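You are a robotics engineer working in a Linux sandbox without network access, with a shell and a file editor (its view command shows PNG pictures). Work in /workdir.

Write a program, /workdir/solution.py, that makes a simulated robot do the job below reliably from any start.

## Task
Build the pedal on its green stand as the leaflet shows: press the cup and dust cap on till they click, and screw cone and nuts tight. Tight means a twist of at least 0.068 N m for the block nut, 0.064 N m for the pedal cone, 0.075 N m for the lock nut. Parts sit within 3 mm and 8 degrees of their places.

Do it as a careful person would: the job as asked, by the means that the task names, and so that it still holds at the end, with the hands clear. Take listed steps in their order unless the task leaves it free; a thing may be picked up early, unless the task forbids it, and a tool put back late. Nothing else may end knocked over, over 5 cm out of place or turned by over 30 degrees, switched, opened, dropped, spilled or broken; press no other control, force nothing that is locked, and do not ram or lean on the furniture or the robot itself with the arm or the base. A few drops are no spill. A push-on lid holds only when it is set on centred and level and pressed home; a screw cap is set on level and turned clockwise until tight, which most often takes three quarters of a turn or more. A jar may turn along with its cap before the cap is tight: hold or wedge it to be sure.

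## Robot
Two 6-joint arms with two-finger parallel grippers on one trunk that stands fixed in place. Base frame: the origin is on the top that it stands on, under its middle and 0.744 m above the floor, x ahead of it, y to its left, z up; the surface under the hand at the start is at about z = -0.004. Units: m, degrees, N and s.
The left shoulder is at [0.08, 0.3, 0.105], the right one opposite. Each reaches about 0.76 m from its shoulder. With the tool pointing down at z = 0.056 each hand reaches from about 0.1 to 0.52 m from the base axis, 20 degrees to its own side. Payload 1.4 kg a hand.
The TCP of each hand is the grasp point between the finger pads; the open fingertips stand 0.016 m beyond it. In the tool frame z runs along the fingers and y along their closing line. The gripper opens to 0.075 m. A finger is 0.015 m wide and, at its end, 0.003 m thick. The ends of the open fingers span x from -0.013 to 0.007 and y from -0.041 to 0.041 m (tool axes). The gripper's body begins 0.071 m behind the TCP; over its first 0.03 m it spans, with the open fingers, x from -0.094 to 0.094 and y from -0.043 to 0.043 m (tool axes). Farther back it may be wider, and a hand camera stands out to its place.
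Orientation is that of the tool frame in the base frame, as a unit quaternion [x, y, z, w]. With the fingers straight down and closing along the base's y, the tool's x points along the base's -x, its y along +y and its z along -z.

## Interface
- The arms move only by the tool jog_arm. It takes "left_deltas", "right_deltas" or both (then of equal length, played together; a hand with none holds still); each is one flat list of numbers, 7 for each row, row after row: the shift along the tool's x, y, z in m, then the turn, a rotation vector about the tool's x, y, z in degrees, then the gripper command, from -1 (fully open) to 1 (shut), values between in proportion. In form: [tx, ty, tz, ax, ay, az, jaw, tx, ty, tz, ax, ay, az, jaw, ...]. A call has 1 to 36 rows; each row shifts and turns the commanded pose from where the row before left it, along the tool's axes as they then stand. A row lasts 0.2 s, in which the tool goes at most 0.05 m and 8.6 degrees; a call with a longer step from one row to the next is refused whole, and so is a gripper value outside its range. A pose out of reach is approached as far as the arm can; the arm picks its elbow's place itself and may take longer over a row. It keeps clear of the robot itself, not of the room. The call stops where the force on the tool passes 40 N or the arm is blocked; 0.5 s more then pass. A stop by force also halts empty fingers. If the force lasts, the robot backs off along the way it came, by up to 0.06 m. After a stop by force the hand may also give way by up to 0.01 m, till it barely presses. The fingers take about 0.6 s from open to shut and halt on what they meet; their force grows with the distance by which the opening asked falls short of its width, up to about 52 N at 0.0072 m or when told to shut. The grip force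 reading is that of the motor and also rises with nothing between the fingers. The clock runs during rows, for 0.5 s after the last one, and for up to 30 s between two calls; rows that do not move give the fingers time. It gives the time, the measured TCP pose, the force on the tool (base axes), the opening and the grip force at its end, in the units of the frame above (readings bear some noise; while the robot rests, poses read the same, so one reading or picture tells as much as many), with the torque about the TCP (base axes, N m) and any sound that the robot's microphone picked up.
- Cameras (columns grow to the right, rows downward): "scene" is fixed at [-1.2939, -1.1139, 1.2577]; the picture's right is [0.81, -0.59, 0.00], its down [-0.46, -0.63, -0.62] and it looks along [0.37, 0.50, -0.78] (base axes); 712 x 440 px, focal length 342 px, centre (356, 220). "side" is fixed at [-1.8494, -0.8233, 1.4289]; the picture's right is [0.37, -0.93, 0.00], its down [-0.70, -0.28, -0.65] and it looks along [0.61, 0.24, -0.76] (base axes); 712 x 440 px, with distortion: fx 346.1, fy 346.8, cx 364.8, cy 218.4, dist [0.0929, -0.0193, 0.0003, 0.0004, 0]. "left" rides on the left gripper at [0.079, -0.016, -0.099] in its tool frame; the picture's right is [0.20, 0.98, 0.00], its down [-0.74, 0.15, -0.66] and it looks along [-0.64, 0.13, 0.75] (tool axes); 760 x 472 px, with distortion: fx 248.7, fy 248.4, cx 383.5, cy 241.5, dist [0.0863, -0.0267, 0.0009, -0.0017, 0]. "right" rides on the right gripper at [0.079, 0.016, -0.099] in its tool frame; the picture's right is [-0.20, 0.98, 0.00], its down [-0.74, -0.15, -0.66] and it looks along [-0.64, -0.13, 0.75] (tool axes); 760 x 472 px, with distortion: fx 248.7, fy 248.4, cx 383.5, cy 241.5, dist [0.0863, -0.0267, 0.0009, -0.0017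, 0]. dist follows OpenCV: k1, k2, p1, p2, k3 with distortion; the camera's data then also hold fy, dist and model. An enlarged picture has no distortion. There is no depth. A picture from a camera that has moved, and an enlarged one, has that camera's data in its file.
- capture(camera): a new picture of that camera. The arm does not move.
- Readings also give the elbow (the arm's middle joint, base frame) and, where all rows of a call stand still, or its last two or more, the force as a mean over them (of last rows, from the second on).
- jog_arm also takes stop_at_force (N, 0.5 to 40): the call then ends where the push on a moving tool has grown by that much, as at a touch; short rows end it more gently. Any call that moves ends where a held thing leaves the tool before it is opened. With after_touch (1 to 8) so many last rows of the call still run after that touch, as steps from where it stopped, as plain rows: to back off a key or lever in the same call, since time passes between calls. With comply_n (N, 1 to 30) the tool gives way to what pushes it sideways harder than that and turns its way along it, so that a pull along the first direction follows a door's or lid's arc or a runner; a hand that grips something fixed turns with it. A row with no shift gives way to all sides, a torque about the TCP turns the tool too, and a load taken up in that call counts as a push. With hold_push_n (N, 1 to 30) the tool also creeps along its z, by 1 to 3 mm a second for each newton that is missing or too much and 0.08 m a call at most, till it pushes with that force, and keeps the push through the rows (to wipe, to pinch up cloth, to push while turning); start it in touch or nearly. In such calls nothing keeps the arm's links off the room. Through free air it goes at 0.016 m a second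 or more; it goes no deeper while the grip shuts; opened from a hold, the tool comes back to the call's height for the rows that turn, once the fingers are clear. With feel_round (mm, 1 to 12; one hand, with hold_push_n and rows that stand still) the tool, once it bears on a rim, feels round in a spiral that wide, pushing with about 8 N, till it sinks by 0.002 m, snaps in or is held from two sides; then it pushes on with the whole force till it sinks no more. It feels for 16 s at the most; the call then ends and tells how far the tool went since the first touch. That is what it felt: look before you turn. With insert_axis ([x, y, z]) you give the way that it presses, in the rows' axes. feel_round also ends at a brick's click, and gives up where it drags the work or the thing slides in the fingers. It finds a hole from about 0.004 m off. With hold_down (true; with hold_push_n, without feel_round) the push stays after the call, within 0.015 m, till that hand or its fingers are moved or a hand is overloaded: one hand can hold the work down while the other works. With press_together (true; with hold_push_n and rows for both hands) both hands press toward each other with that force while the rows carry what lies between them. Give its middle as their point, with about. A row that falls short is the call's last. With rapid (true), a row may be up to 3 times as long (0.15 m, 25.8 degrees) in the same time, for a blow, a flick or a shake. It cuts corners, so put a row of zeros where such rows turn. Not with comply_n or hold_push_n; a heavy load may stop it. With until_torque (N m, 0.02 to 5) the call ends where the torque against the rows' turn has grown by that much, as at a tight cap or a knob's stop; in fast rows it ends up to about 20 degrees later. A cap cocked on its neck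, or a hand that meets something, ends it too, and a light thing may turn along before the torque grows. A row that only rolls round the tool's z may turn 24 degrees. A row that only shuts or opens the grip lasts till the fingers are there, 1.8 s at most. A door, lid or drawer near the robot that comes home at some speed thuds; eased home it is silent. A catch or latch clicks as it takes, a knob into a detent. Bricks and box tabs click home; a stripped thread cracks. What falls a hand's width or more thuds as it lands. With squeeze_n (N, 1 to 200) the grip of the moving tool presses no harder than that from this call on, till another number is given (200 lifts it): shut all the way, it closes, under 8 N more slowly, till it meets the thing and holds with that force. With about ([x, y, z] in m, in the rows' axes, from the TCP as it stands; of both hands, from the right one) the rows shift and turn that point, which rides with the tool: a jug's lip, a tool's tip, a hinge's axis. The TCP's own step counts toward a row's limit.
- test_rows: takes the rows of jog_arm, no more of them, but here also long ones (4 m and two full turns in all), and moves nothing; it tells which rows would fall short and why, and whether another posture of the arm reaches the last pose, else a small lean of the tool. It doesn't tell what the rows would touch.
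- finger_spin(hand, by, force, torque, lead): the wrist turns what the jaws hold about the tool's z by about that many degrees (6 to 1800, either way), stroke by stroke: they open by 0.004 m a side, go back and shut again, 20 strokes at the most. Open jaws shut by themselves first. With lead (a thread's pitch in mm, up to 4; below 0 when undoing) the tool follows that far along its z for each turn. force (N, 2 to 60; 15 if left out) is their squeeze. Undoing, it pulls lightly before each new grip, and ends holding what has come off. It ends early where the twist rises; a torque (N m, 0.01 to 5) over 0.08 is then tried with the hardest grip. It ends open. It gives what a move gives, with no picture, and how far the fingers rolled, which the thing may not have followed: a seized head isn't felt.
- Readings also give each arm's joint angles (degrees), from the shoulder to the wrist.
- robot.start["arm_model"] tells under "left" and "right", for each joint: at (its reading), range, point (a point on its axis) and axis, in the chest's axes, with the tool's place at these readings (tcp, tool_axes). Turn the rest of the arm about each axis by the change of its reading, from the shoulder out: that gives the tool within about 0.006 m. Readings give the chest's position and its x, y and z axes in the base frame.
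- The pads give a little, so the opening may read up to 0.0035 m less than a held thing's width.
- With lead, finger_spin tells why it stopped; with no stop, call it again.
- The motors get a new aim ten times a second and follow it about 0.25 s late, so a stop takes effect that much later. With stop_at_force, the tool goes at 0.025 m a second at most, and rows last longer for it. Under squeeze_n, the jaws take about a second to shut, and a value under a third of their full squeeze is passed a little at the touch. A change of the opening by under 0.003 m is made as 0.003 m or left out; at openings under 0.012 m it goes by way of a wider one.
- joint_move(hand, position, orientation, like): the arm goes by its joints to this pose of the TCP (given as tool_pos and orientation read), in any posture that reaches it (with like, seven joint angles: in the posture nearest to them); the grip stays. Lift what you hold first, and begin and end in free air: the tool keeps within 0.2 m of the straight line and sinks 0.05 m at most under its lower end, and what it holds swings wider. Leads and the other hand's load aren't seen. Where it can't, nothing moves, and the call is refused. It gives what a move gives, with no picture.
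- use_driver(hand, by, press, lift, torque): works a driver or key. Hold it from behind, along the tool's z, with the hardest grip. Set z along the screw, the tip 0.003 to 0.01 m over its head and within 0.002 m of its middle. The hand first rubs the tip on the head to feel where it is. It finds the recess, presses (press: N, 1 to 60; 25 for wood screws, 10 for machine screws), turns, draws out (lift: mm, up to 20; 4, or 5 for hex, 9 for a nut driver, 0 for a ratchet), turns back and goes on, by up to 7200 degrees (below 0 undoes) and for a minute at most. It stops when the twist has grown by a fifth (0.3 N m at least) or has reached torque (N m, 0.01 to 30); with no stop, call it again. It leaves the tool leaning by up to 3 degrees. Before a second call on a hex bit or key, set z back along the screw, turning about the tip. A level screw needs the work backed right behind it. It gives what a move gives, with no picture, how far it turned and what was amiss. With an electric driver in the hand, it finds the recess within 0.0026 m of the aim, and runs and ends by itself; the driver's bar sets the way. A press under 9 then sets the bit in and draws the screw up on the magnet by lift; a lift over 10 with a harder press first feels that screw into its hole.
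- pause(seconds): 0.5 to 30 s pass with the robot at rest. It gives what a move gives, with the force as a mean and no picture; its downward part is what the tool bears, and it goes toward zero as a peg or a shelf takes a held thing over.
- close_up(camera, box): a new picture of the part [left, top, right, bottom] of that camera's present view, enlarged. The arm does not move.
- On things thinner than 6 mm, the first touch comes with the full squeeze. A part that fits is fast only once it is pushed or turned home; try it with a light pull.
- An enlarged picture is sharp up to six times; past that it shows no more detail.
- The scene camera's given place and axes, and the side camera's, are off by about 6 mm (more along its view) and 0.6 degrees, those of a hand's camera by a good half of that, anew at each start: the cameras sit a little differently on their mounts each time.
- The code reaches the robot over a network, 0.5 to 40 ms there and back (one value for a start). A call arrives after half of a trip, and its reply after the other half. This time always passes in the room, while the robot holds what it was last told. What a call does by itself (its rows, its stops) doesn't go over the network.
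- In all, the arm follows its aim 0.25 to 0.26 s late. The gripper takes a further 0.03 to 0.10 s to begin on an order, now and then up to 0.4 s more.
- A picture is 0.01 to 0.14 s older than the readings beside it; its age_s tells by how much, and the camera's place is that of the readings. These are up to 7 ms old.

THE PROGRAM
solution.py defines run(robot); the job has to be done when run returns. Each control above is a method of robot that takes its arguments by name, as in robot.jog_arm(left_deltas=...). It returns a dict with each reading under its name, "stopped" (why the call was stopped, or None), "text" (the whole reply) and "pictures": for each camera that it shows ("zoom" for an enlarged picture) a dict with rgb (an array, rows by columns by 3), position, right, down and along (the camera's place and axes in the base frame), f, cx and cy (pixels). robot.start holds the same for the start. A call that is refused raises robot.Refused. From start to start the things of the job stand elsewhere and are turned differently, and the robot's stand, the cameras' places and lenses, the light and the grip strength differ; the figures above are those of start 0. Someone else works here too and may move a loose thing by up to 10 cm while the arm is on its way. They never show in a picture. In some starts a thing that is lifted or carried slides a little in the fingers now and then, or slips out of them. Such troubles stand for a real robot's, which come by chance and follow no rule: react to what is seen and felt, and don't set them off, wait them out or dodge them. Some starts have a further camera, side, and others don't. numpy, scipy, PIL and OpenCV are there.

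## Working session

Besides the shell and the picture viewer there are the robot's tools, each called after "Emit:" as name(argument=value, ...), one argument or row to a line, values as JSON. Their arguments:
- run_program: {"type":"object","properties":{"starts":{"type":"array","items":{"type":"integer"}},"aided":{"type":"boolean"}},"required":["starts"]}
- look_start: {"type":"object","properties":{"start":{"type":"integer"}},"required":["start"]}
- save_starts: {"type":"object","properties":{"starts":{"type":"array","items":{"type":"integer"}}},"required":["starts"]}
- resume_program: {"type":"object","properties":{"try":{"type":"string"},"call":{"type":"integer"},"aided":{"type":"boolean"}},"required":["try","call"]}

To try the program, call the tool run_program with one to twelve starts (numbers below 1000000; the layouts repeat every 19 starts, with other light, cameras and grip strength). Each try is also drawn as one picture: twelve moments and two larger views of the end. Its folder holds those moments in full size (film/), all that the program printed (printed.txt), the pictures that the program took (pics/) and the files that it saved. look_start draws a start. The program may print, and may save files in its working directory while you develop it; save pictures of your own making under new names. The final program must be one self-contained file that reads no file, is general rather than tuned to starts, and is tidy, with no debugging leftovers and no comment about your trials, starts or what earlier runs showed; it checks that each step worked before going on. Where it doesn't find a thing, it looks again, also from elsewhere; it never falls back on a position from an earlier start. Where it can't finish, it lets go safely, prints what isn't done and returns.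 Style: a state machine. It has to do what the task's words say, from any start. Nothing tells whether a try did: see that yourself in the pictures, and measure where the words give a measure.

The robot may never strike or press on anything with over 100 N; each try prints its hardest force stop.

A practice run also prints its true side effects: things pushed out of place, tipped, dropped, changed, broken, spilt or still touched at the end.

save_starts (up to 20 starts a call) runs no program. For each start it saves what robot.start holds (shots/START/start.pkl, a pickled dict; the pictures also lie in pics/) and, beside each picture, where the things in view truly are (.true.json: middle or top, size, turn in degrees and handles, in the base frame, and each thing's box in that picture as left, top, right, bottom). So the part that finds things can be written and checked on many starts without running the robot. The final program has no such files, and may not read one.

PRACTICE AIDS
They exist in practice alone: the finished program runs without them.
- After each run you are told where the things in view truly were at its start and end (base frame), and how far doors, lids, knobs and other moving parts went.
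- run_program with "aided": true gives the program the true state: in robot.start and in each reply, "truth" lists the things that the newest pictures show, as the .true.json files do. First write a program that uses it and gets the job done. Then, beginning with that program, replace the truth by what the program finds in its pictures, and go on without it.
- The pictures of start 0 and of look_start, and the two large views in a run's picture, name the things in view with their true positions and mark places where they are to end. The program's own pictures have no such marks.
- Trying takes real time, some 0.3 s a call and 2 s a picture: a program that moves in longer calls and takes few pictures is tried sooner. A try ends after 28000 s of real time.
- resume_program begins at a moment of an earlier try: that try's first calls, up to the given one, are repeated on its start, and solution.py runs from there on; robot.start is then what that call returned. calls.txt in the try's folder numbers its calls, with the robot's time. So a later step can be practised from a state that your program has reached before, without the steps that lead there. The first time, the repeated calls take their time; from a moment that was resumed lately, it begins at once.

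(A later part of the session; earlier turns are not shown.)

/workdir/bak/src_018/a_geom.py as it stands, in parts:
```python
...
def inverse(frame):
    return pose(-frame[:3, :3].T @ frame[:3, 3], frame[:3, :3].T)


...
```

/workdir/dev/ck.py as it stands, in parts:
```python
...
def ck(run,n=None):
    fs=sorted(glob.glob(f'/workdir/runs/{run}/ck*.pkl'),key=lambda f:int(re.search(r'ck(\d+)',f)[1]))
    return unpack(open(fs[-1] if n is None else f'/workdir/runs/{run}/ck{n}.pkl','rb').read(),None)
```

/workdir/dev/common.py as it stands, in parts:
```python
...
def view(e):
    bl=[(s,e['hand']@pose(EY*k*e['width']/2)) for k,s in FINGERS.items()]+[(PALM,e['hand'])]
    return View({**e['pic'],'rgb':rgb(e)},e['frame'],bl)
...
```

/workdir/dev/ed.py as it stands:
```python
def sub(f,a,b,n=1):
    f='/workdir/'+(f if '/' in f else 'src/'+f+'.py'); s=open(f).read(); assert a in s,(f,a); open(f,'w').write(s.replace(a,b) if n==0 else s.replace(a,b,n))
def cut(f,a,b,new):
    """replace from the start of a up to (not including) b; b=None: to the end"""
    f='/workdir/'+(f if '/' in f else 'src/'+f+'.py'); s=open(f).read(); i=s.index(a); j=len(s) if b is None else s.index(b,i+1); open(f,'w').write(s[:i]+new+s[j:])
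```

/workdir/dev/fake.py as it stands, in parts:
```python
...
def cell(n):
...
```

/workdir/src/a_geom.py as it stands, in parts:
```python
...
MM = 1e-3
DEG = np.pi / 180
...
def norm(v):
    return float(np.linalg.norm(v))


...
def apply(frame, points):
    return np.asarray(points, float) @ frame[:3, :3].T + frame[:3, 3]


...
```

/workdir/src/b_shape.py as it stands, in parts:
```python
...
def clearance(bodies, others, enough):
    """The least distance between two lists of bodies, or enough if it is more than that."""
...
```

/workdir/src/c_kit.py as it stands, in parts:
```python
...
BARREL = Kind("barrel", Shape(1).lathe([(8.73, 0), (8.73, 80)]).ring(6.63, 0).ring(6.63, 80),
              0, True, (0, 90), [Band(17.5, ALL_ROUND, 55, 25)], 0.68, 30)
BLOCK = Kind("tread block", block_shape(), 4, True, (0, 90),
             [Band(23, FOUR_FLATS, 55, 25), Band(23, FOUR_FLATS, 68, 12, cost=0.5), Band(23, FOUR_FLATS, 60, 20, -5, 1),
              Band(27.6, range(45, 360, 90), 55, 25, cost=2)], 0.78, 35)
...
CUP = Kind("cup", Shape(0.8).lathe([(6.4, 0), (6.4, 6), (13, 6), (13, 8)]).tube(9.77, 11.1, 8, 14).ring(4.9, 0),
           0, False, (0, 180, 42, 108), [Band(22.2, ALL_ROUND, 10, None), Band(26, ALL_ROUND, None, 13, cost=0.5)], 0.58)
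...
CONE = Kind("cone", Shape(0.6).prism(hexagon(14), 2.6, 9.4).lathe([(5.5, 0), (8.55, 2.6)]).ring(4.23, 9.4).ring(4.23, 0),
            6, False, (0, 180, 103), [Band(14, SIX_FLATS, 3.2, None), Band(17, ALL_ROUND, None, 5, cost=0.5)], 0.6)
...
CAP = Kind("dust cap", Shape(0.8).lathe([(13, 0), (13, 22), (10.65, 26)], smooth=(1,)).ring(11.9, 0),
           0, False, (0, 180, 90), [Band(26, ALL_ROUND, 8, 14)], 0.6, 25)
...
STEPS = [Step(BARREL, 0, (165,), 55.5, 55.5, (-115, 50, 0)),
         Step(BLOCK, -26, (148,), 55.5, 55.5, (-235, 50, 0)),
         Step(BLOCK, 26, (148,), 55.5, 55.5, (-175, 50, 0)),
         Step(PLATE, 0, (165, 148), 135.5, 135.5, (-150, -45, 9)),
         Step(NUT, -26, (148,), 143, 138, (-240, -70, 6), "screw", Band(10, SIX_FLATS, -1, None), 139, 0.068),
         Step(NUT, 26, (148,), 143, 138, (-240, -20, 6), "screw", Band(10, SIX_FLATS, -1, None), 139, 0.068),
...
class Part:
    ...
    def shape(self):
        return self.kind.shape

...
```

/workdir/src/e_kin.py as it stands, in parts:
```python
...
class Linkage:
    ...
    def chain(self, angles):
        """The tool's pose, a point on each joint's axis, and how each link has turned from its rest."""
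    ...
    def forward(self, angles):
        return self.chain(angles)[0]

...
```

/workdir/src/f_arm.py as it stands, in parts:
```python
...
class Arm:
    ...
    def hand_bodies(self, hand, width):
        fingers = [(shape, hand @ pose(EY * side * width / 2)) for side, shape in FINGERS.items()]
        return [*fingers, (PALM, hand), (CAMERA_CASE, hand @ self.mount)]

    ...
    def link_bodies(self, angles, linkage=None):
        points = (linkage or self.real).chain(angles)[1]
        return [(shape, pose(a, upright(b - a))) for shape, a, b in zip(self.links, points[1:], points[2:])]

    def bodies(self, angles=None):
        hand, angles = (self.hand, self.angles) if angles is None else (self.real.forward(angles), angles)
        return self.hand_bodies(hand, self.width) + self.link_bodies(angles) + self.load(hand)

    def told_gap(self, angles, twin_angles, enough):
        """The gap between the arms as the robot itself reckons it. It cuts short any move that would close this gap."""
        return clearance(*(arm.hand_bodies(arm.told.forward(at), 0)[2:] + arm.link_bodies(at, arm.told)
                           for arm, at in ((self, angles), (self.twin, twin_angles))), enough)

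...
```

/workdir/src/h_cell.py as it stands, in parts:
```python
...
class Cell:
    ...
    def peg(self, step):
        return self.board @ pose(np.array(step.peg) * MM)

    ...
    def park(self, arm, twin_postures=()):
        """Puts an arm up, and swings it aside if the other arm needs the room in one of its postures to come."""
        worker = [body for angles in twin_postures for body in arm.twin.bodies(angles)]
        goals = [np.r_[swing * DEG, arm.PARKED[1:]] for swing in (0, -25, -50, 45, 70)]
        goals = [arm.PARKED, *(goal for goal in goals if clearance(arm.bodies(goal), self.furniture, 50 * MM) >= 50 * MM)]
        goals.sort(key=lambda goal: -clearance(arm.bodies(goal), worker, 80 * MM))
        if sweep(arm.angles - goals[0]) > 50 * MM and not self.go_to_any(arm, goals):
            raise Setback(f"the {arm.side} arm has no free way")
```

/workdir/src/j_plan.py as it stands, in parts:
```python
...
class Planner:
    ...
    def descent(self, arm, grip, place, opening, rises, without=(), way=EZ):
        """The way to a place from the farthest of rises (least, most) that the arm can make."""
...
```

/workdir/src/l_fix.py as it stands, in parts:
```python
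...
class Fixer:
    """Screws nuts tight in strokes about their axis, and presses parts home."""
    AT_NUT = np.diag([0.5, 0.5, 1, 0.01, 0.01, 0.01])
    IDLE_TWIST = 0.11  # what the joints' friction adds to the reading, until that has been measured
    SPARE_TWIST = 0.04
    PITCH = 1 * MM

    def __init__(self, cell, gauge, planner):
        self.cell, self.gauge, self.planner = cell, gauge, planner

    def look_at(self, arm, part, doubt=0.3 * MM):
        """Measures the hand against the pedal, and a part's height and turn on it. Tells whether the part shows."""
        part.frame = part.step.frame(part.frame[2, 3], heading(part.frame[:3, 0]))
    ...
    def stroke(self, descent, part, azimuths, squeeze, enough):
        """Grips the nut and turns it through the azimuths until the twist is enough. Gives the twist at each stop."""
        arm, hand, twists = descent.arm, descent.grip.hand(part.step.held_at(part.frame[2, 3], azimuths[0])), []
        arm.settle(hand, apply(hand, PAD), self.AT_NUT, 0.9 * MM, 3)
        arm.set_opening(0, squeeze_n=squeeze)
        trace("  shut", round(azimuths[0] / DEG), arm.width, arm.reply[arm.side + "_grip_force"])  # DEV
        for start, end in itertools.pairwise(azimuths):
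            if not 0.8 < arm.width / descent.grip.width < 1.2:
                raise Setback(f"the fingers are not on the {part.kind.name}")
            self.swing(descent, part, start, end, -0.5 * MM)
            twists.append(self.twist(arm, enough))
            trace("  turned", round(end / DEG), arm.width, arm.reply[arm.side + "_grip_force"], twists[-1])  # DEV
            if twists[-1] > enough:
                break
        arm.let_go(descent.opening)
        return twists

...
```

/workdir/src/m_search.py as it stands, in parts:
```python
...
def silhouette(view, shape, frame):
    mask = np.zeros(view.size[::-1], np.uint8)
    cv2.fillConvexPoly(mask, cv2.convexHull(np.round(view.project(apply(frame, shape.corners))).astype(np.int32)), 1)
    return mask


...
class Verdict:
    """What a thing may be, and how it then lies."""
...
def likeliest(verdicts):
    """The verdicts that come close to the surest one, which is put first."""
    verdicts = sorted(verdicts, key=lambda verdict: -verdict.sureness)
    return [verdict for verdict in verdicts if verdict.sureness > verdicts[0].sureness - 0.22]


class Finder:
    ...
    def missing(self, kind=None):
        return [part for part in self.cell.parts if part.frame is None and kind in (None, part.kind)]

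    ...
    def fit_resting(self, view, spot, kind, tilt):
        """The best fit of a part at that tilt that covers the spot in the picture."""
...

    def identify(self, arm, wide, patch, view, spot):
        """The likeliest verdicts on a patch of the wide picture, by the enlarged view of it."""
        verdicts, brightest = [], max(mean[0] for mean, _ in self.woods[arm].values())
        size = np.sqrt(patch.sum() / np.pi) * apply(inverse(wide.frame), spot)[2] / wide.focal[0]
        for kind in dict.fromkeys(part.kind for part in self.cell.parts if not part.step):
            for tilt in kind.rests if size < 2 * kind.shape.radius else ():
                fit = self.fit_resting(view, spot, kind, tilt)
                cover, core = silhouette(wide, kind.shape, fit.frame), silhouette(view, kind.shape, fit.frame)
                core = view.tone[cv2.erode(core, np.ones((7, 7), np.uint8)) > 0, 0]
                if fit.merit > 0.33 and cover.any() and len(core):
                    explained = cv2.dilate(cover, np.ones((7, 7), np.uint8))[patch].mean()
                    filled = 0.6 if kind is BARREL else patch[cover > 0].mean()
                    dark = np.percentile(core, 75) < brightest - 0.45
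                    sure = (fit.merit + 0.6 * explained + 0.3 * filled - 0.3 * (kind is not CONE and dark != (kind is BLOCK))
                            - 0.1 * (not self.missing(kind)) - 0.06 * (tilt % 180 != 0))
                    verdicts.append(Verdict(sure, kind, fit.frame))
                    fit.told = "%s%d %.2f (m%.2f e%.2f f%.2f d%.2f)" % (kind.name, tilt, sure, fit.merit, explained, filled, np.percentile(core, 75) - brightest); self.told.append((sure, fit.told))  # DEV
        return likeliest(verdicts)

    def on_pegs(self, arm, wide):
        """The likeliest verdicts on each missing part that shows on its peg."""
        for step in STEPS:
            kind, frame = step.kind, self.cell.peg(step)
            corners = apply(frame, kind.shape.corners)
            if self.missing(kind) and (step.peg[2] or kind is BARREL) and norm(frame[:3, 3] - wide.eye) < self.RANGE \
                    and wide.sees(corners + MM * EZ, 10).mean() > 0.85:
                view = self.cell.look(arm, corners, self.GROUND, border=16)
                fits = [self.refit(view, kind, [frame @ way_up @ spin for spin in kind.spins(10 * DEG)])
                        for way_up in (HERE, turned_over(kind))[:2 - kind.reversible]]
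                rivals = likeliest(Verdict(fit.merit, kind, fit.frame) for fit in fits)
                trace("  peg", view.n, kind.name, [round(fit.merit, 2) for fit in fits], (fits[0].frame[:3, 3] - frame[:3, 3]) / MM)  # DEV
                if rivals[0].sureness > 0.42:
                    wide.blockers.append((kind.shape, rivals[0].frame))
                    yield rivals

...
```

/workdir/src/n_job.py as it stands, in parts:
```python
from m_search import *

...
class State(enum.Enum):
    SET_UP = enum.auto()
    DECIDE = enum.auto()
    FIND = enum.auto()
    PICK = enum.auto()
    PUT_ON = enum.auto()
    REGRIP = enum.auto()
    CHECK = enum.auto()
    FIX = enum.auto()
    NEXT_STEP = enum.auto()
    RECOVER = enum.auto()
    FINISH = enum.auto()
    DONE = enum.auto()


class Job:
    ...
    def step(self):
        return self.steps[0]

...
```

View /workdir/pics/m.png

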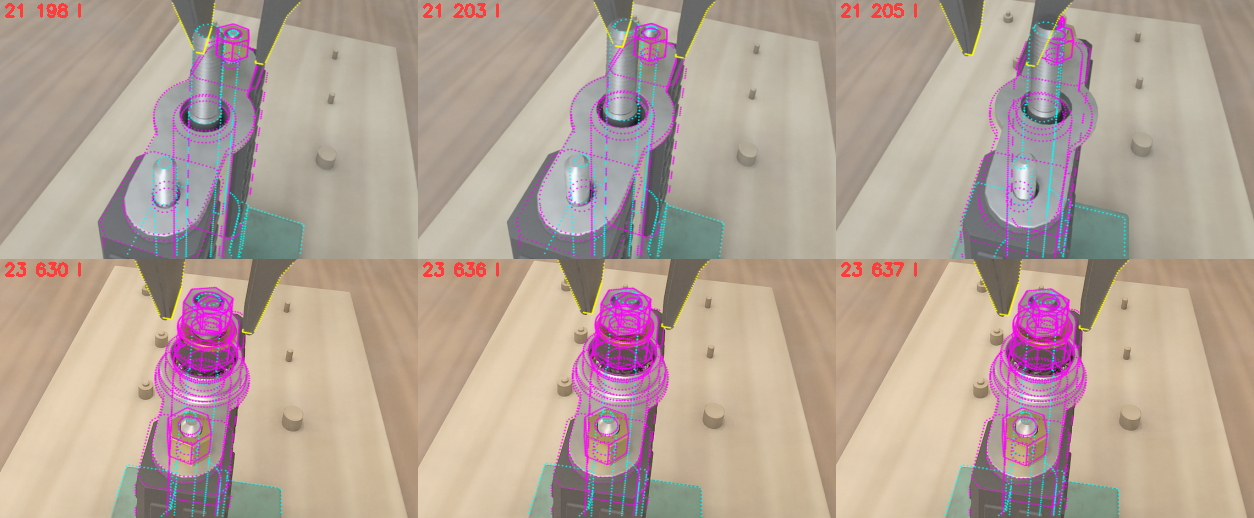

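```bash
cd /workdir; sed -n '/^class Band/,$p' src/c_kit.py | cut -c1-175; L=$(grep -n "== DECIDE dust cap" runs/028_start45/log.txt | head -1 | cut -d: -f1); sed -n "$L,\$p" runs/028_start45/log.txt | grep -v -e crept -e " pedal " -e "  at " -e push | cut -c1-210 | head -60; grep -n '!!.*force' runs/028_start45/log.txt | cut -c1-120
```

```text
class Band:
    """A place on a part where fingers can close. Sizes in mm, angles in degrees."""
    width: float
    turns: Sequence  # the turns about the part's axis at which they can
    lowest: float  # how far down the fingertips reach when they come from above
    highest: float  # and how far up when they come from below
    x: float = 0.0
    cost: float = 0.0  # how much less sure the hold is


@dataclass(frozen=True, eq=False)
class Kind:
    """A kind of part. Its frame lies in the middle of its underside as it is built in."""
    name: str
    shape: Shape
    folds: int  # how many turns about its axis look alike; 0 if all do
    reversible: bool
    rests: Sequence  # the tilts of its axis at which it can lie, in degrees
    bands: Sequence
    clarity: float  # the share of its edges that a picture of it usually shows
    squeeze: float = 18.0

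    @property
    def height(self):
        return self.shape.box[1][2]

    @property
    def thin(self):
        return self.height < 5 * MM

    @property
    def keyed(self):
        """Whether its turn about its axis matters on the pedal."""
        return self.folds in (2, 4)

    @property
    def swivels(self):
        """Whether it turns between the pads at the least touch."""
        return self.thin and not self.keyed

    def spins(self, spacing):
        """Turns about its axis, about spacing apart, that make it look different."""
        count = round(2 * np.pi / self.folds / spacing) if self.folds else 1
        return [pose(axes=rotation(EZ * 2 * np.pi * (k - count // 2) / max(count * self.folds, 1))) for k in range(count)]

    def attitudes(self, tilt, spacing):
        """Its frames at one tilt for all headings, with its middle over the origin and its lowest point at z = 0."""
        tilted = pose(axes=rotation(EY * tilt * DEG))
        if tilt % 180 == 0:
            frames = [spin @ tilted for spin in self.spins(spacing)]
        else:
            frames = [pose(axes=rotation(EZ * yaw)) @ tilted @ roll for roll in self.spins(45 * DEG)[::-1]
                      for yaw in np.arange(0, np.pi * (2 - self.reversible), spacing)]
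        return [shifted(frame, -np.r_[apply(frame, self.shape.middle)[:2], apply(frame, self.shape.corners)[:, 2].min()])
                for frame in frames]


ALL_ROUND, FOUR_FLATS, SIX_FLATS = range(0, 360, 15), range(0, 360, 90), range(30, 360, 60)
BARREL = Kind("barrel", Shape(1).lathe([(8.73, 0), (8.73, 80)]).ring(6.63, 0).ring(6.63, 80),
              0, True, (0, 90), [Band(17.5, ALL_ROUND, 55, 25)], 0.68, 30)
BLOCK = Kind("tread block", block_shape(), 4, True, (0, 90),
             [Band(23, FOUR_FLATS, 55, 25), Band(23, FOUR_FLATS, 68, 12, cost=0.5), Band(23, FOUR_FLATS, 60, 20, -5, 1),
              Band(27.6, range(45, 360, 90), 55, 25, cost=2)], 0.78, 35)
PLATE = Kind("end plate", plate_shape(), 2, True, (0,),
             [Band(18.4, (0, 180), -under, 2.5 + under, x, cost) for under, cost in ((5, 0), (-0.2, 3)) for x in (-21, 21)], 0.7)
NUT = Kind("block nut", nut_shape(10, 6.9, 2.76), 6, True, (0, 90),
           [Band(10, SIX_FLATS, -1, 8), Band(10, SIX_FLATS, 1, 6, cost=0.5)], 0.7)
CUP = Kind("cup", Shape(0.8).lathe([(6.4, 0), (6.4, 6), (13, 6), (13, 8)]).tube(9.77, 11.1, 8, 14).ring(4.9, 0),
           0, False, (0, 180, 42, 108), [Band(22.2, ALL_ROUND, 10, None), Band(26, ALL_ROUND, None, 13, cost=0.5)], 0.58)
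CAGE = Kind("ball cage", cage_shape(), 11, True, (0,),
            [Band(17.6, ALL_ROUND, -3.5, 7.5), Band(17.6, ALL_ROUND, 0.4, 3.6, cost=0.5)], 0.54)
CONE = Kind("cone", Shape(0.6).prism(hexagon(14), 2.6, 9.4).lathe([(5.5, 0), (8.55, 2.6)]).ring(4.23, 9.4).ring(4.23, 0),
            6, False, (0, 180, 103), [Band(14, SIX_FLATS, 3.2, None), Band(17, ALL_ROUND, None, 5, cost=0.5)], 0.6)
WASHER = Kind("washer", Shape(0.5).lathe([(8, 0.2), (8, 1.35)]).ring(4.22, 0.2).ring(4.22, 1.35),
              0, True, (0,), [Band(16, ALL_ROUND, -5, 6.5), Band(16, ALL_ROUND, 0.1, 1.5, cost=0.5)], 0.56)
LOCK_NUT = Kind("lock nut", nut_shape(12, 6.5, 4.18), 6, True, (0, 90),
                [Band(12, SIX_FLATS, 0.5, 6), Band(12, SIX_FLATS, 1.5, 5, cost=0.5)], 0.62)
CAP = Kind("dust cap", Shape(0.8).lathe([(13, 0), (13, 22), (10.65, 26)], smooth=(1,)).ring(11.9, 0),
           0, False, (0, 180, 90), [Band(26, ALL_ROUND, 8, 14)], 0.6, 25)


@dataclass(frozen=True, eq=False)
class Step:
    """One step of the leaflet. Lengths in mm."""
    kind: Kind
    x: float  # which of the two rods and the spindle takes the part
    mouths: tuple  # the heights at which it has to find its way over or into something
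    rest: float  # the height to which it slides
    seat: float  # the height at which it ends
    peg: tuple  # where the board has a peg for it
    fixing: str = None
    hold: Band = None  # where the fingers screw or press it
    floor: float = 0.0  # and how low their tips may come for that
    torque: float = 0.0

    def frame(self, height=None, yaw=0.0):
        return pose((self.x * MM, 0, self.seat * MM if height is None else height), rotation(EZ * yaw))

    def held_at(self, height, yaw):
        """The frame for the fingers to go by when the part is at this height."""
        return self.frame(max(height, (self.floor - self.hold.lowest) * MM), yaw)


STEPS = [Step(BARREL, 0, (165,), 55.5, 55.5, (-115, 50, 0)),
         Step(BLOCK, -26, (148,), 55.5, 55.5, (-235, 50, 0)),
         Step(BLOCK, 26, (148,), 55.5, 55.5, (-175, 50, 0)),
         Step(PLATE, 0, (165, 148), 135.5, 135.5, (-150, -45, 9)),
         Step(NUT, -26, (148,), 143, 138, (-240, -70, 6), "screw", Band(10, SIX_FLATS, -1, None), 139, 0.068),
         Step(NUT, 26, (148,), 143, 138, (-240, -20, 6), "screw", Band(10, SIX_FLATS, -1, None), 139, 0.068),
         Step(CUP, 0, (165,), 134, 132, (110, 50, 4), "press", Band(22.2, ALL_ROUND, 10.4, None)),
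         Step(CAGE, 0, (165,), 141, 141, (170, 50, 8)),
         Step(CONE, 0, (165,), 150.6, 144.7, (230, 50, 5), "screw", Band(14, SIX_FLATS, 2.8, None), 147.3, 0.064),
         Step(WASHER, 0, (165,), 154.6, 154.6, (110, -40, 9)),
         Step(LOCK_NUT, 0, (165,), 162, 156.5, (170, -40, 6), "screw", Band(12, SIX_FLATS, -1, None), 157.5, 0.075),
         Step(CAP, 0, (165, 146), 142.4, 140.2, (230, -40, 0), "press", Band(0, ALL_ROUND, 27, None))]


@dataclass(eq=False)
class Part:
    """A part, with its pose on the board or, while an arm holds it, in that hand."""
    kind: Kind
    frame: np.ndarray = None
    doubt: np.ndarray = None
    holder: object = None
    band: Band = None
    step: Step = None
    last_seen: np.ndarray = None
    clarity: dict = field(default_factory=dict)  # how well it has last shown in the hand, for each arm's camera

    @property
    def shape(self):
        return self.kind.shape

    @property
    def place(self):
        return self.holder.hand @ self.frame if self.holder else self.frame

    def pass_to(self, holder, frame):
        if self.holder:
            self.holder.part = None
        if holder:
            holder.part = self
        self.holder, self.frame, self.step, self.clarity = holder, frame, None, {}

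    def build_in(self, step, height, yaw):
        self.pass_to(None, step.frame(height, yaw))
        self.step = step

    def lose(self):
        self.last_seen = self.place[:3, 3]
        self.pass_to(None, None)


def resting_doubt(kind, frame, shift):
    """The doubt about a part that lies on something."""
    carry, lean = lever(-frame[:3, :3] @ kind.shape.middle), 1 if abs(frame[2, 2]) > 0.95 else 4
    return carry @ spread(np.array([shift, shift, 2.5 * MM]), np.array([lean, lean, 6]) * DEG) @ carry.T
[1942 2775s 6243w 346c p516] == DECIDE dust cap
[1942 2775s 6243w 346c p516] == PICK dust cap
   part  516 left 0.71/306 [-4.7 -0.1 -2. ]
   part  517 left 0.79/303 [-0.6  1.3  0.6]
   part  518 left 0.80/301 [ 0.  -0.4  0.5]
   part  521 left 0.83/300 [0.  0.6 0.8]
   part  522 left 0.78/302 [-1.3  1.5 -0.5]
   part  523 left 0.78/301 [ 1.3 -2.1 -0.3]
  grasp left [2.38 0.01 1.62 0.26 1.44 0.02] width 0.0248 0.026000000000000002 23.1
   part  524 left 0.76/271 [-0.4  0.1 -0.9]
  hold True 0.0248 [17.15  0.11 17.45] [-0.95  0.   -0.31]
[1993 2836s 6300w 352c p525] == PUT_ON dust cap
  !! test_rows  row 1, 2, 3, 4, 5, 6, 7, 8, 9, 10, 11, 12, 13, 14, 15, 16, 20, 21, 22, 23 (row 1: the arm would meet the other arm; short by 0.026 m and 4.0 degrees; another posture of the arm reaches the last 
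  !! test_rows fall short: row 2, 3, 4, 5, 6, 7, 8, 9, 10, 11, 12, 13, 14, 15, 16, 19, 20 (row 2: the arm would meet the other arm; short by 0.018 m and 5.0 degrees; another posture of the arm reaches the last 
  !! test_rows ort: row 1, 2, 3, 4, 5, 6, 7, 8, 9, 10, 11, 12, 13, 14, 15, 16, 19, 20, 21 (row 1: the arm would meet the other arm; short by 0.003 m and 1.0 degrees; another posture of the arm reaches the last 
  !! test_rows  9, 10, 11, 12, 13, 14, 15, 16, 17, 18, 19, 20, 21, 22, 23, 24, 25, 26, 27 (row 1: the arm would meet the other arm; short by 0.038 m and 5.0 degrees; another posture of the arm reaches the last 
[1999 2839s 6327w 362c p525] SETBACK PUT_ON Setback('the left arm has no free way')
[1999 2839s 6327w 362c p525] == RECOVER dust cap
[2002 2852s 6333w 362c p525] == DECIDE dust cap
[2002 2852s 6333w 362c p525] == PUT_ON dust cap
  !! test_rows fall short: row 2, 3, 4, 5, 6, 7, 8, 9, 10, 11, 12, 13, 14, 15, 16, 19, 20 (row 2: the arm would meet the other arm; short by 0.017 m and 5.0 degrees; another posture of the arm reaches the last 
  !! test_rows fall short: row 2, 3, 4, 5, 6, 7, 8, 9, 10, 11, 12, 13, 14, 18, 19, 20, 21 (row 2: the arm would meet the other arm; short by 0.028 m and 5.0 degrees; another posture of the arm reaches the last 
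  !! test_rows l short: row 1, 2, 3, 4, 5, 6, 7, 8, 9, 10, 11, 12, 13, 14, 20, 21, 22, 23 (row 1: the arm would meet the other arm; short by 0.023 m and 3.0 degrees; another posture of the arm reaches the last 
  !! test_rows , 4, 5, 6, 7, 8, 9, 10, 11, 12, 13, 14, 15, 16, 17, 19, 20, 21, 22, 23, 24 (row 1: the arm would meet the other arm; short by 0.012 m and 2.0 degrees; another posture of the arm reaches the last 
  !! test_rows  row 1, 2, 3, 4, 5, 6, 7, 8, 9, 10, 11, 12, 13, 14, 15, 16, 17, 18, 20, 21 (row 1: the arm would meet the other arm; short by 0.007 m and 1.0 degrees; another posture of the arm reaches the last 
[2007 2852s 6352w 370c p525] SETBACK PUT_ON Setback('the left arm has no free way')
[2007 2852s 6352w 370c p525] == RECOVER dust cap
  !! test_rows 11, 12, 13, 14, 15, 16, 17, 18, 19, 20, 21, 22, 23, 24, 25, 26, 29, 30, 31 (row 1: the arm would meet the other arm; short by 0.006 m and 1.0 degrees; another posture of the arm reaches the last 
  !! test_rows 13, 14, 15, 16, 17, 18, 19, 20, 21, 22, 23, 24, 27, 28, 29, 30, 31, 32, 33 (row 2: the arm would meet the other arm; short by 0.022 m and 3.0 degrees; another posture of the arm reaches the last 
  !! test_rows 11, 12, 13, 14, 15, 16, 17, 18, 19, 20, 21, 22, 23, 24, 25, 26, 29, 30, 31 (row 1: the arm would meet the other arm; short by 0.006 m and 1.0 degrees; another posture of the arm reaches the last 
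  !! test_rows ould fall short: row 1, 2, 3, 4, 5, 6, 7, 8, 9, 10, 11, 13, 14, 15, 16, 17 (row 1: the arm would meet the other arm; short by 0.021 m and 3.0 degrees; another posture of the arm reaches the last 
  !! test_rows  9, 10, 11, 12, 13, 14, 15, 16, 17, 18, 19, 20, 21, 22, 23, 24, 25, 26, 27 (row 1: the arm would meet the other arm; short by 0.011 m and 2.0 degrees; another posture of the arm reaches the last 
  !! test_rows 14, 15, 16, 17, 18, 19, 20, 21, 22, 23, 24, 25, 26, 29, 30, 31, 32, 33, 34 (row 1: the arm would meet the other arm; short by 0.008 m and 1.0 degrees; another posture of the arm reaches the last 
  !! test_rows  fall short: row 1, 2, 3, 4, 5, 6, 7, 8, 9, 10, 11, 12, 14, 15, 16, 17, 18 (row 1: the arm would meet the other arm; short by 0.021 m and 3.0 degrees; another posture of the arm reaches the last 
  !! test_rows 14, 15, 16, 17, 18, 19, 20, 21, 22, 23, 24, 25, 26, 29, 30, 31, 32, 33, 34 (row 1: the arm would meet the other arm; short by 0.008 m and 1.0 degrees; another posture of the arm reaches the last 
  !! test_rows fall short: row 2, 3, 4, 5, 6, 7, 8, 9, 10, 11, 12, 13, 15, 16, 17, 18, 19 (row 2: the arm would meet the other arm; short by 0.036 m and 5.0 degrees; another posture of the arm reaches the last 
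  short [ -0.23 -18.99  78.35  85.89  89.31   0.22] [75.89 33.4  56.51 87.11 71.09 95.4 ]
[2023 2875s 6382w 378c p525] SETBACK RECOVER Setback('the left arm has fallen short')
[2023 2875s 6382w 378c p525] == RECOVER dust cap
[2026 2878s 6385w 378c p525] == DECIDE dust cap
[2026 2878s 6385w 378c p525] == PUT_ON dust cap
   part  525 left 0.81/271 [-0.1  0.6  0.1]
  hold True 0.0248 [17.01  0.18 17.68] [-0.95  0.   -0.32]
   part  526 left 0.73/270 [-0.1  0.6  0.2]
   part  527 right 0.67/256 [-3.4 -3.3 -0.1]
   part  528 left 0.78/270 [-0.2  2.3  0.5]
   part  529 right 0.72/163 [-3.1 -0.7 -0.3]
   part  530 left 0.77/270 [-0.2  2.1  0.4]
   part  531 right 0.73/181 [-1.8 -1.3 -0.2]
   part  532 left 0.76/270 [-0.2  2.   0.5]
   part  533 right 0.71/177 [-1.7 -0.6  0.2]
   part  534 left 0.77/262 [-0.2  2.   0.5]
   part  535 right 0.72/164 [-1.8 -0.9  0.1]
  entering
   part  536 left 0.76/231 [-0.2  2.   0.5]
   part  537 right 0.73/140 [-1.2 -0.9 -0.1]
  entered True
   part  538 left 0.76/163 [-0.2  1.6  0.3]
   part  539 right 0.69/119 [-1.9 -0.9 -0.2]
   part  540 left 0.75/192 [-0.1  1.6  0.4]
537:  !! 746 jog_arm {'stopped': 'stopped in row 2 (left hand): the force on the tool passed its limit at 40 N (the read
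```

```bash
cd /workdir; sed -n '1990,2030p' runs/028_start45/calls.txt | tr '\n' ';'; echo; grep -h '!! test_rows' runs/028*/log.txt | sed -E 's/.*\(row [0-9]+: //; s/; another.*//; s/; no other.*//' | sed -E 's/short by 0\.00[0-4] m and [0-2]\.0 degrees/tiny/; s/short by.*/big/' | cut -c1-100 | sort | uniq -c | sort -rn | head; sed -n '520,545p' runs/028_start45/log.txt | cut -c1-130; cd dev; export PYTHONPATH=.:$PYTHONPATH; cat ck.py; python3 - <<'E'
from ck import *
for n in (2002,2026):
    j=ck('028_start45',n); c=j.cell; L,R=c.arms
    print(n,L.angles/DEG,L.aim/DEG,R.angles/DEG,L.told_gap(L.angles,R.angles,.1), clearance(L.bodies(),R.bodies(),.1))
    N=['palm','cam','up','fore','wr']
    A=L.hand_bodies(L.told.forward(L.angles),0)[2:]+L.link_bodies(L.angles,L.told)
    for sw in (18,0,-25,-50,45,70):
        q=np.r_[sw*DEG,R.PARKED[1:]]; B=R.hand_bodies(R.told.forward(q),0)[2:]+R.link_bodies(q,R.told)
        print(sw,sorted((round(clearance([a],[b],.15)/MM),N[i],N[k]) for i,a in enumerate(A) for k,b in enumerate(B))[:3], round(clearance(R.bodies(q),c.furniture,.1)/MM))
    print(L.told.chain(L.angles)[1],L.told.forward(L.angles)[:3,3]); print(R.told.chain(R.angles)[1],R.told.forward(R.angles)[:3,3])
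E
```

```text
1990 2831.2 s jog_arm;1991 2832.7 s jog_arm;1992 2836.1 s jog_arm;1993 2836.1 s close_up;1994 2836.6 s test_rows;1995 2838.6 s jog_arm;1996 2839.5 s test_rows;1997 2840.4 s test_rows;1998 2841.3 s test_rows;1999 2847.1 s test_rows;2000 2849.9 s pause;2001 2851.0 s jog_arm;2002 2852.1 s pause;2003 2853.6 s test_rows;2004 2854.5 s test_rows;2005 2855.7 s test_rows;2006 2858.2 s test_rows;2007 2859.5 s test_rows;2008 2860.5 s pause;2009 2861.7 s jog_arm;2010 2862.7 s pause;2011 2863.3 s test_rows;2012 2863.9 s test_rows;2013 2864.7 s test_rows;2014 2865.3 s test_rows;2015 2867.2 s test_rows;2016 2867.9 s test_rows;2017 2868.6 s test_rows;2018 2869.4 s test_rows;2019 2870.1 s test_rows;2020 2871.9 s test_rows;2021 2872.7 s jog_arm;2022 2873.6 s jog_arm;2023 2874.7 s pause;2024 2875.7 s pause;2025 2876.9 s jog_arm;2026 2877.9 s pause;2027 2879.3 s test_rows;2028 2880.0 s joint_move;2029 2887.9 s jog_arm;2030 2890.7 s jog_arm;
     17 the arm would meet the other arm; big
      2   !! test_rows w 8: the arm would meet the other arm; big
      1 the arm would meet the other arm; tiny
      1   !! test_rows ow 9: the arm would meet the other arm; big
      1   !! test_rows  13: the arm would meet the other arm; big
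      1   !! test_rows  12: the arm would meet the other arm; big
   part  228 left 0.78/114 [-1.2  0.5 -0.9]
  at [-25.99   0.08 141.11] lean [-0.13  0.12] yaw -70.2 in hand [-25.99   0.08 141.11] [-0.  0.  1.]
  shut 160 0.0105 18.5
  turned 20 0.0095 13.8 0.09
   pedal 229 left 0.70/462 [0.8 0.1 0.8]
   part  229 left 0.76/117 [-0.4 -0.2 -0.3]
  at [-26.02  -0.12 140.63] lean [-0.16 -0.02] yaw -71.3 in hand [-26.02  -0.12 140.63] [-0. -0.  1.]
  shut 160 0.0105 16.2
  turned 20 0.0096 11.3 0.08
   crept [-0.36 -0.31 -0.48]
   crept [-0.37 -0.34 -0.45]
   crept [-0.37 -0.34 -0.45]
   pedal 232 left 0.74/458 [ 0.3 -0.3  0.3]
   part  232 left 0.80/98 [-1.   0.3 -0.6]
  at [-26.     0.04 140.35] lean [-0.15  0.1 ] yaw -71.8 in hand [-26.     0.04 140.35] [-0.  0.  1.]
  shut 160 0.0106 13.9
  turned 20 0.0097 9.5 0.07
  !! 746 jog_arm {'stopped': 'stopped in row 2 (left hand): the force on the tool passed its limit at 40 N (the readings are from 
   pedal 233 left 0.67/445 [0.1 0.5 0.6]
   part  233 left 0.74/119 [-1.1 -0.1 -0.8]
  at [-26.04  -0.15 139.84] lean [-0.14 -0.05] yaw -72.4 in hand [-26.04  -0.15 139.84] [-0. -0.  1.]
  shut 160 0.0105 14.9
  turned 20 0.0096 10.1 0.06
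   pedal 234 left 0.67/456 [-0.  -0.1  0.3]
   part  234 left 0.77/100 [-0.3 -0.3 -0.1]
  at [-26.03  -0.15 139.45] lean [-0.18 -0.06] yaw -71.9 in hand [-26.03  -0.15 139.45] [-0. -0.  1.]
from common import *
import re,io
exec(open('/workdir/dev/rec.py').read().split('class _P')[1].join(['class _P','']).split('def tweak')[0])
def ck(run,n=None):
    fs=sorted(glob.glob(f'/workdir/runs/{run}/ck*.pkl'),key=lambda f:int(re.search(r'ck(\d+)',f)[1]))
    return unpack(open(fs[-1] if n is None else f'/workdir/runs/{run}/ck{n}.pkl','rb').read(),None)
2002 [75.76 38.72 55.55 83.86 70.27 96.65] [75.83 39.25 55.06 84.72 71.08 96.06] [ 17.73 -19.62  79.75  85.22  90.    -0.33] 0.04703856531592105 0.022159564774956477
18 [(41, 'wr', 'palm'), (47, 'fore', 'cam'), (48, 'cam', 'up')] 100
0 [(36, 'cam', 'up'), (62, 'wr', 'cam'), (68, 'fore', 'cam')] 100
-25 [(18, 'cam', 'up'), (42, 'cam', 'fore'), (73, 'palm', 'up')] 100
-50 [(3, 'cam', 'up'), (23, 'cam', 'fore'), (65, 'palm', 'up')] 100
45 [(-21, 'fore', 'palm'), (-16, 'wr', 'palm'), (27, 'cam', 'cam')] 100
70 [(-21, 'fore', 'palm'), (-15, 'wr', 'palm'), (31, 'cam', 'cam')] 70
[[ 0.06  0.3   0.06]
 [ 0.06  0.28  0.11]
 [ 0.11  0.12  0.31]
 [ 0.17 -0.12  0.35]
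 [ 0.18 -0.16  0.28]
 [ 0.16 -0.13  0.25]] [ 0.08 -0.16  0.14]
[[ 0.06 -0.3   0.06]
 [ 0.08 -0.29  0.11]
 [-0.01 -0.32  0.35]
 [ 0.17 -0.27  0.53]
 [ 0.24 -0.24  0.49]
 [ 0.23 -0.25  0.44]] [ 0.26 -0.24  0.31]
2026 [75.89 33.4  56.51 87.11 71.09 95.4 ] [75.89 33.4  56.51 87.11 71.09 95.4 ] [ 17.73 -19.62  79.75  85.22  90.    -0.33] 0.04345148437319798 0.02827065618467848
18 [(42, 'wr', 'palm'), (51, 'wr', 'cam'), (64, 'fore', 'palm')] 100
0 [(61, 'cam', 'up'), (63, 'wr', 'cam'), (76, 'cam', 'fore')] 100
-25 [(37, 'cam', 'up'), (39, 'cam', 'fore'), (89, 'palm', 'up')] 100
-50 [(12, 'cam', 'fore'), (18, 'cam', 'up'), (76, 'palm', 'up')] 100
45 [(-19, 'fore', 'palm'), (-13, 'wr', 'palm'), (16, 'palm', 'palm')] 100
70 [(-24, 'fore', 'palm'), (-14, 'wr', 'palm'), (4, 'wr', 'wr')] 70
[[ 0.06  0.3   0.06]
 [ 0.06  0.28  0.11]
 [ 0.1   0.14  0.33]
 [ 0.16 -0.1   0.39]
 [ 0.17 -0.14  0.31]
 [ 0.15 -0.11  0.28]] [ 0.07 -0.14  0.17]
[[ 0.06 -0.3   0.06]
 [ 0.08 -0.29  0.11]
 [-0.01 -0.32  0.35]
 [ 0.17 -0.27  0.53]
 [ 0.24 -0.24  0.49]
 [ 0.23 -0.25  0.44]] [ 0.26 -0.24  0.31]
```

```bash
cd /workdir/dev; cat > tq.py <<'E'
"""tq.py GLOB: per screwing: idle twist, the proofs' twists, last height, strokes; per press: force at snap"""
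import sys,glob,re,numpy as np
for d in sorted(glob.glob('/workdir/runs/'+sys.argv[1])):
    out=[]; T=[]; z=0; n=0; f=None; W=[]
    for l in open(d+'/log.txt'):
        if l.startswith('  turned'): T.append(float(l.split()[-1]))
        elif l.startswith('  shut'): n+=1
        elif l.startswith('  at ['): z=float(l[6:l.index(']')].split()[2])
        elif l.startswith('  push'): p=int(l.split()[1]); f=p if f=='s' else f
        elif 'snap' in l or 'click' in l: f='s'
        elif 'crack' in l or 'thud' in l: out.append(l.strip()[-22:])
        elif 'NEXT_STEP' in l:
            if T: out.append('%.2f>%s z%.1f n%d'%(np.median(T),'/'.join('%.0f'%(100*t) for t in sorted(T)[-2:]),z,n))
            elif f: out.append('snap%s'%f)
            elif 'cup' in l or 'cap' in l: out.append('NOSNAP')
            T=[]; n=0; f=None
    print(d.split('start')[1],' | '.join(out).replace('0.','.'))
E
python3 tq.py '028*'; cd ..; L=$(grep -n "SETBACK" runs/028_start29/log.txt | head -1 | cut -d: -f1); sed -n "$((L-62)),$((L+40))p" runs/028_start29/log.txt | grep -e "  at " -e == -e SETB -e enter -e hold -e slid | cut -c1-130
```

```text
16 .11>23/23 z138.4 n22 | .11>24/26 z138.4 n24 | snap24 | .10>26/37 z144.5 n20 | .10>24/27 z156.3 n20 | snap20
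21 .08>23/24 z138.5 n16 | .08>20/26 z138.5 n14 | snap28 | .09>28/35 z144.5 n15 | .08>22/28 z156.3 n19 | snap24
23 .08>23/24 z138.1 n21 | .09>22/22 z138.3 n19 | snap24 | .10>26/28 z144.1 n18 | .09>23/26 z155.8 n20 | snap20
29 .09>22/25 z138.3 n20 | .09>21/29 z138.5 n20 | snap24 | .10>30/30 z144.4 n20 | .10>26/27 z156.1 n20 | snap20
44 .11>21/24 z138.3 n23 | .11>23/27 z138.4 n29 | snap24 | .11>30/31 z144.6 n21 | .10>21/30 z156.1 n19 | snap12
45 .08>18/24 z138.5 n19 | .08>19/19 z137.7 n19 | snap24 | .08>21/32 z144.3 n19 | .08>21/22 z156.0 n20 | snap20
49 .10>24/26 z137.9 n22 | .10>21/23 z138.6 n20 | snap24 | .10>23/31 z144.4 n20 | .11>25/27 z155.9 n20 | snap12
52 .09>22/28 z138.6 n18 | .09>21/26 z138.4 n17 | snap24 | .09>28/35 z144.6 n19 | .10>24/32 z156.1 n20 | snap16
53 .09>20/21 z138.6 n20 | .10>23/24 z138.5 n18 | snap20 | .10>25/29 z144.5 n20 | .10>26/30 z156.2 n23 | snap24
60 .10>21/22 z138.4 n20 | .10>24/25 z138.1 n20 | snap20 | .10>27/27 z144.2 n19 | .11>29/32 z156.1 n22 | snap24
66 .09>23/24 z138.4 n19 | .10>21/30 z138.3 n20 | snap24 | .10>31/38 z144.4 n18 | .11>30/31 z156.1 n19
89 .09>24/24 z138.3 n22 | .09>19/26 z138.5 n21 | snap20 | .09>22/33 z144.4 n24 | .09>25/29 z155.9 n20 | snap20
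  at [ -2.46   0.51 171.29] lean [ 0.92 -0.95] yaw 15.4 in hand [ 2.47  0.37 11.38] [-0.65  0.03 -0.76]
  at [ -1.05   0.76 168.38] lean [ 0.56 -1.37] yaw 16.9 in hand [ 2.51  0.42 11.33] [-0.65  0.03 -0.76]
  at [ -1.12   0.08 168.42] lean [ 0.46 -1.45] yaw 16.5 in hand [ 2.49  0.41 11.33] [-0.65  0.04 -0.76]
  entering
  at [  0.06   0.31 160.91] lean [15.21 -0.3 ] yaw 27.3 in hand [ 2.76 -0.09 12.04] [-0.42  0.02 -0.91]
  entered True
  at [ -0.87   0.3  160.88] lean [9.53 0.43] yaw 26.9 in hand [ 2.56 -0.09 12.31] [-0.42  0.02 -0.91]
  at [ -1.01   0.38 160.61] lean [ 9.35 -0.98] yaw 27.1 in hand [ 2.5  -0.24 12.3 ] [-0.41  0.04 -0.91]
  at [ -0.99   0.52 160.52] lean [ 8.6  -0.17] yaw 27.9 in hand [ 2.46 -0.21 12.49] [-0.42  0.03 -0.91]
  at [ -0.89   0.72 160.46] lean [ 9.9  -0.79] yaw 28.3 in hand [ 2.46 -0.29 12.37] [-0.41  0.04 -0.91]
  at [ -0.96   0.62 160.59] lean [8.73 0.31] yaw 28.2 in hand [ 2.45 -0.2  12.5 ] [-0.42  0.03 -0.91]
  at [ -1.2    0.48 160.46] lean [10.48  0.09] yaw 28.6 in hand [ 2.38 -0.19 12.5 ] [-0.41  0.03 -0.91]
[1868 2542s 5977w 329c p501] SETBACK PUT_ON Setback('the washer does not slide down')
[1868 2542s 5977w 329c p501] == RECOVER washer
[1872 2548s 5996w 329c p501] == DECIDE washer
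[1872 2548s 5996w 329c p501] == PUT_ON washer
  hold True 0.015 [ 2.48 -0.1  12.5 ] [-0.42  0.01 -0.91]
   slid? 503 left 0.36/90 [-1.   0.1 -0.3]
  at [  0.47  -1.9  188.13] lean [ 9.09 -2.58] yaw -3.2 in hand [ 2.66 -0.05 12.2 ] [-0.42  0.02 -0.91]
  at [ -3.01  -2.12 170.16] lean [ 4.86 -1.34] yaw -4.2 in hand [ 2.57 -0.07 12.33] [-0.42  0.02 -0.91]
  at [ -4.99  -0.18 175.53] lean [ 5.35 -2.54] yaw -1.8 in hand [ 2.53 -0.08 12.37] [-0.42  0.02 -0.91]
  at [ -0.5   -0.45 167.22] lean [-2.74 -2.07] yaw 3.3 in hand [ 2.58 -0.08 11.48] [-0.51  0.07 -0.86]
  at [ -0.39  -0.05 167.92] lean [-2.57 -2.78] yaw 3.0 in hand [ 2.46 -0.13 11.57] [-0.51  0.09 -0.86]
  at [ -1.68   0.18 166.49] lean [-3.22 -3.45] yaw 5.8 in hand [ 2.61 -0.07 11.43] [-0.51  0.09 -0.85]
```

```bash
cd /workdir/dev; export PYTHONPATH=.:$PYTHONPATH; python3 - <<'E'
from ed import *
sub('h_cell','''        """Puts an arm up, and swings it aside if the other arm needs the room in one of its postures to come."""
        worker = [body for angles in twin_postures for body in arm.twin.bodies(angles)]''','''        """Puts an arm up, and swings it aside if the other arm needs the room, now or in one of its postures to come."""
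        worker = [body for angles in (arm.twin.angles, *twin_postures) for body in arm.twin.bodies(angles)]''')
sub('l_fix','0.8 < arm.width / descent.grip.width < 1.2','0.8 < arm.width / descent.grip.width < 1.16')
sub('l_fix','SPARE_TWIST = 0.04','SPARE_TWIST = 0.05')
sub('c_kit','None), 157.5, 0.075','None), 157.8, 0.075')
cut('m_search','    def identify(self','    def on_pegs','''    def oddity(self, arm, kind, frame, tones):
        """How much speaks against a thing with these tones being a part of that kind which lies at frame."""
        dark = np.percentile(tones[:, 0], 75) < max(mean[0] for mean, _ in self.woods[arm].values()) - 0.45
        warmth, greenness = np.median(tones[:, 1:], axis=0)
        pegs = [self.cell.peg(step) for step in STEPS if step.kind is kind and step.pegged]
        astray = pegs and all(norm(peg[:3, 3] - frame[:3, 3]) > 15 * MM + kind.height for peg in pegs) \\
            and all(part.last_seen is None for part in self.missing(kind))
        return (0.3 * (kind is not CONE and dark != (kind is BLOCK)) + 0.6 * (greenness > max(0.12, warmth / 2))
                + 0.3 * bool(astray) + 0.1 * (not self.missing(kind)) + 0.06 * (abs(frame[2, 2]) < 0.9))

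    def identify(self, arm, wide, patch, view, spot):
        """The likeliest verdicts on a patch of the wide picture, by the enlarged view of it."""
        verdicts, size = [], np.sqrt(patch.sum() / np.pi) * apply(inverse(wide.frame), spot)[2] / wide.focal[0]
        for kind in dict.fromkeys(part.kind for part in self.cell.parts if not part.step):
            for tilt in kind.rests if size < 2 * kind.shape.radius else ():
                fit = self.fit_resting(view, spot, kind, tilt)
                cover, core = silhouette(wide, kind.shape, fit.frame), silhouette(view, kind.shape, fit.frame)
                tones = view.tone[cv2.erode(core, np.ones((7, 7), np.uint8)) > 0]
                if fit.merit > 0.33 and cover.any() and len(tones):
                    explained = cv2.dilate(cover, np.ones((7, 7), np.uint8))[patch].mean()
                    filled = 0.6 if kind is BARREL else patch[cover > 0].mean()
                    sure = fit.merit + 0.6 * explained + 0.3 * filled - self.oddity(arm, kind, fit.frame, tones)
                    verdicts.append(Verdict(sure, kind, fit.frame))
                    self.told.append((sure, "%s%d %.2f (m%.2f e%.2f f%.2f o%.2f)" % (kind.name, tilt, sure, fit.merit, explained, filled, self.oddity(arm, kind, fit.frame, tones))))  # DEV
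        return likeliest(verdicts)

''')
sub('m_search','(step.peg[2] or kind is BARREL)','step.pegged')
sub('c_kit','''    def frame(self, height=None, yaw=0.0):''','''    @property
    def pegged(self):
        """Whether the part is kept on its peg, rather than left about."""
        return self.kind not in (BLOCK, CUP, CAP)

    def frame(self, height=None, yaw=0.0):''')
E
grep -h "  peg .* cup" ../runs/02[48]*/log.txt | awk '{print $4,$5}' | tr '\n' ' '; echo; grep -h "shut" ../runs/028*/log.txt | awk '{print $3*1000}' | sort -n | uniq -c | awk '{printf "%s:%s ",$2,$1}'; echo; cat plans.py fake.py; ls ../shots
```

```text
[0.13, 0.25] [0.11, 0.26] [0.14, 0.19] [0.13, 0.22] [0.13, 0.24] [0.11, 0.21] [0.13, 0.16] [0.12, 0.24] [0.11, 0.3] [0.16, 0.26] [0.12, 0.17] [0.12, 0.16] [0.11, 0.16] [0.14, 0.24] [0.15, 0.26] [0.14, 0.17] [0.13, 0.22] [0.12, 0.13] [0.13, 0.19] [0.13, 0.21] [0.13, 0.17] [0.11, 0.15] [0.25, 0.22] [0.15, 0.19] [0.13, 0.17] [0.14, 0.19] [0.11, 0.15] [0.12, 0.19] [0.12, 0.18] 
9:10 9.1:48 9.2:54 9.3:16 9.4:56 9.5:61 9.6:81 9.7:9 9.8:1 9.9:10 10.1:17 10.2:22 10.3:3 10.4:13 10.5:40 10.6:25 10.7:9 10.8:6 10.9:1 11.2:51 11.3:28 11.4:58 11.5:21 11.6:18 11.7:21 11.8:2 11.9:5 12:3 12.1:1 12.2:15 12.5:11 12.6:2 12.7:5 13.1:1 13.2:18 13.3:42 13.4:33 13.5:12 13.6:22 13.7:10 13.8:5 13.9:2 14:2 14.1:1 14.3:1 14.4:4 14.5:5 14.6:9 14.7:3 14.8:13 14.9:2 15:4 15.1:3 15.3:11 15.4:5 15.5:4 15.6:13 15.8:4 15.9:1 16:1 16.1:1 16.2:1 17:1 17.2:1 
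"""plans.py n..: planners alone on the saved layouts"""
from fake import *
def lean(g): return round(np.degrees(np.arctan2(-g.frame[0,2],-g.frame[2,2])))
for n in map(int,sys.argv[1:]):
    c=cell(n); P=Planner(c); out=[]
    for s in STEPS:
        t=time.time(); parts=[p for p in c.parts if p.kind is s.kind and not p.step]; b=P.building(parts[0],s); txt=''
        P.daring=False; p,d=P.fetching(parts,b)
        if d is None: P.daring=True; txt+='!'; p,d=P.fetching(parts,b)
        for k in range(4):
            if d is None: txt+='NOPICK'; break
            txt+='%s%d(%.1f)'%(d.arm.side[0],lean(d.grip),d.cost); a=d.arm; g=upright_grip(p.kind,d.grip); p.pass_to(a,g.frame); p.band=g.band
            if P.delivering(p,s): break
            m=P.handing(a,p,grip_of(p),b)
            if m: txt+=' H>'; d=m[1]; continue
            e=P.setting_down(a,p,grip_of(p),b); txt+=' S>' if e else ' s>'; e=e or P.setting_down(a,p,grip_of(p))
            if e is None: txt+='NOSET'; break
            p.pass_to(None,e.place); p,d=P.fetching([p],b)
        else: txt+='LOOP'
        p.pass_to(None,s.frame(s.rest*MM)); p.step=s
        if s.fixing=='screw': d,span=P.turning(p); txt+=' T:'+('NONE' if d is None else '%s%d/%d'%(d.arm.side[0],lean(d.grip),span/DEG+.5))
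        if s.fixing=='press': d=P.pressing(p); txt+=' P:'+('NONE' if d is None else '%s%d'%(d.arm.side[0],lean(d.grip)))
        p.frame=s.frame(); t=time.time()-t; out.append('%s %s%s'%(s.kind.name.split()[-1],txt,' %.0fs'%t if t>15 else ''))
    print(n,' | '.join(out),flush=True)
"""truth of saved starts, and a cell without a robot for planner tests"""
from common import *
import json,glob
class R:
    Refused=ValueError
    def __init__(s,n): s.start=pickle.load(open(f'/workdir/shots/{n}/start.pkl','rb'))
def truth(n):
    out=[]
    for f in sorted(glob.glob(f'/workdir/shots/{n}/pics/*.true.json')):
        for t in json.load(open(f))['things']:
            if not any(u['name']==t['name'] and u['centre']==t['centre'] for u in out): out.append(t)
    return out
NAMES={'barrel':'chrome barrel','cup':'pedal cup','cone':'pedal cone','washer':'copper washer'}
KINDS=list(dict.fromkeys(s.kind for s in STEPS))
def layout(n):
    """base in the board frame, leaflet, part frames in the order of STEPS"""
    th=truth(n); by={t['name']:t for t in th}; base=inverse(truthpose(by['pedal stand'])); F={}
    for k in KINDS:
        T=[t for t in th if t['name']==NAMES.get(k.name,k.name)] if k in(BLOCK,CUP,CAP) else []; st=[s for s in STEPS if s.kind is k]
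        for s,t in zip(st,T):
            R=base[:3,:3]@rotation(EZ*t['yaw']*DEG)@rotation(EX*t['tilt']*DEG)
            f=pose(apply(base,t['centre'])-R@k.shape.middle,R); low=apply(f,k.shape.corners)[:,2].min()
            F[s]=shifted(f,EZ*(min((0,-.012,.004),key=lambda z:abs(z-low)+(z>0)*.002)-low))
        for s in st[len(T):]: F[s]=pose(np.array(s.peg)*MM)
    return base,base@truthpose(by['leaflet']),[F[s] for s in STEPS]
def cell(n):
    c=Cell(R(n)); base,leaflet,F=layout(n); c.backdrop=[(LEAFLET,leaflet),(WALL,HERE)]
    for p,f in zip(c.parts,F): p.frame,p.doubt=f,spread(.002,.01)
    for a in c.arms:
        a.real=a.drawn=a.told.bent(np.zeros((7,6)),base); a.angles=a.PARKED; a.adrift=False
        def drive(path,free=True,a=a): a.angles=path[-1]
        a.drive=drive
    return c
0
1
10
11
14
15
16
18
19
2
21
22
23
27
28
29
31
4
44
45
46
49
5
51
52
53
55
6
60
66
7
8
89
```

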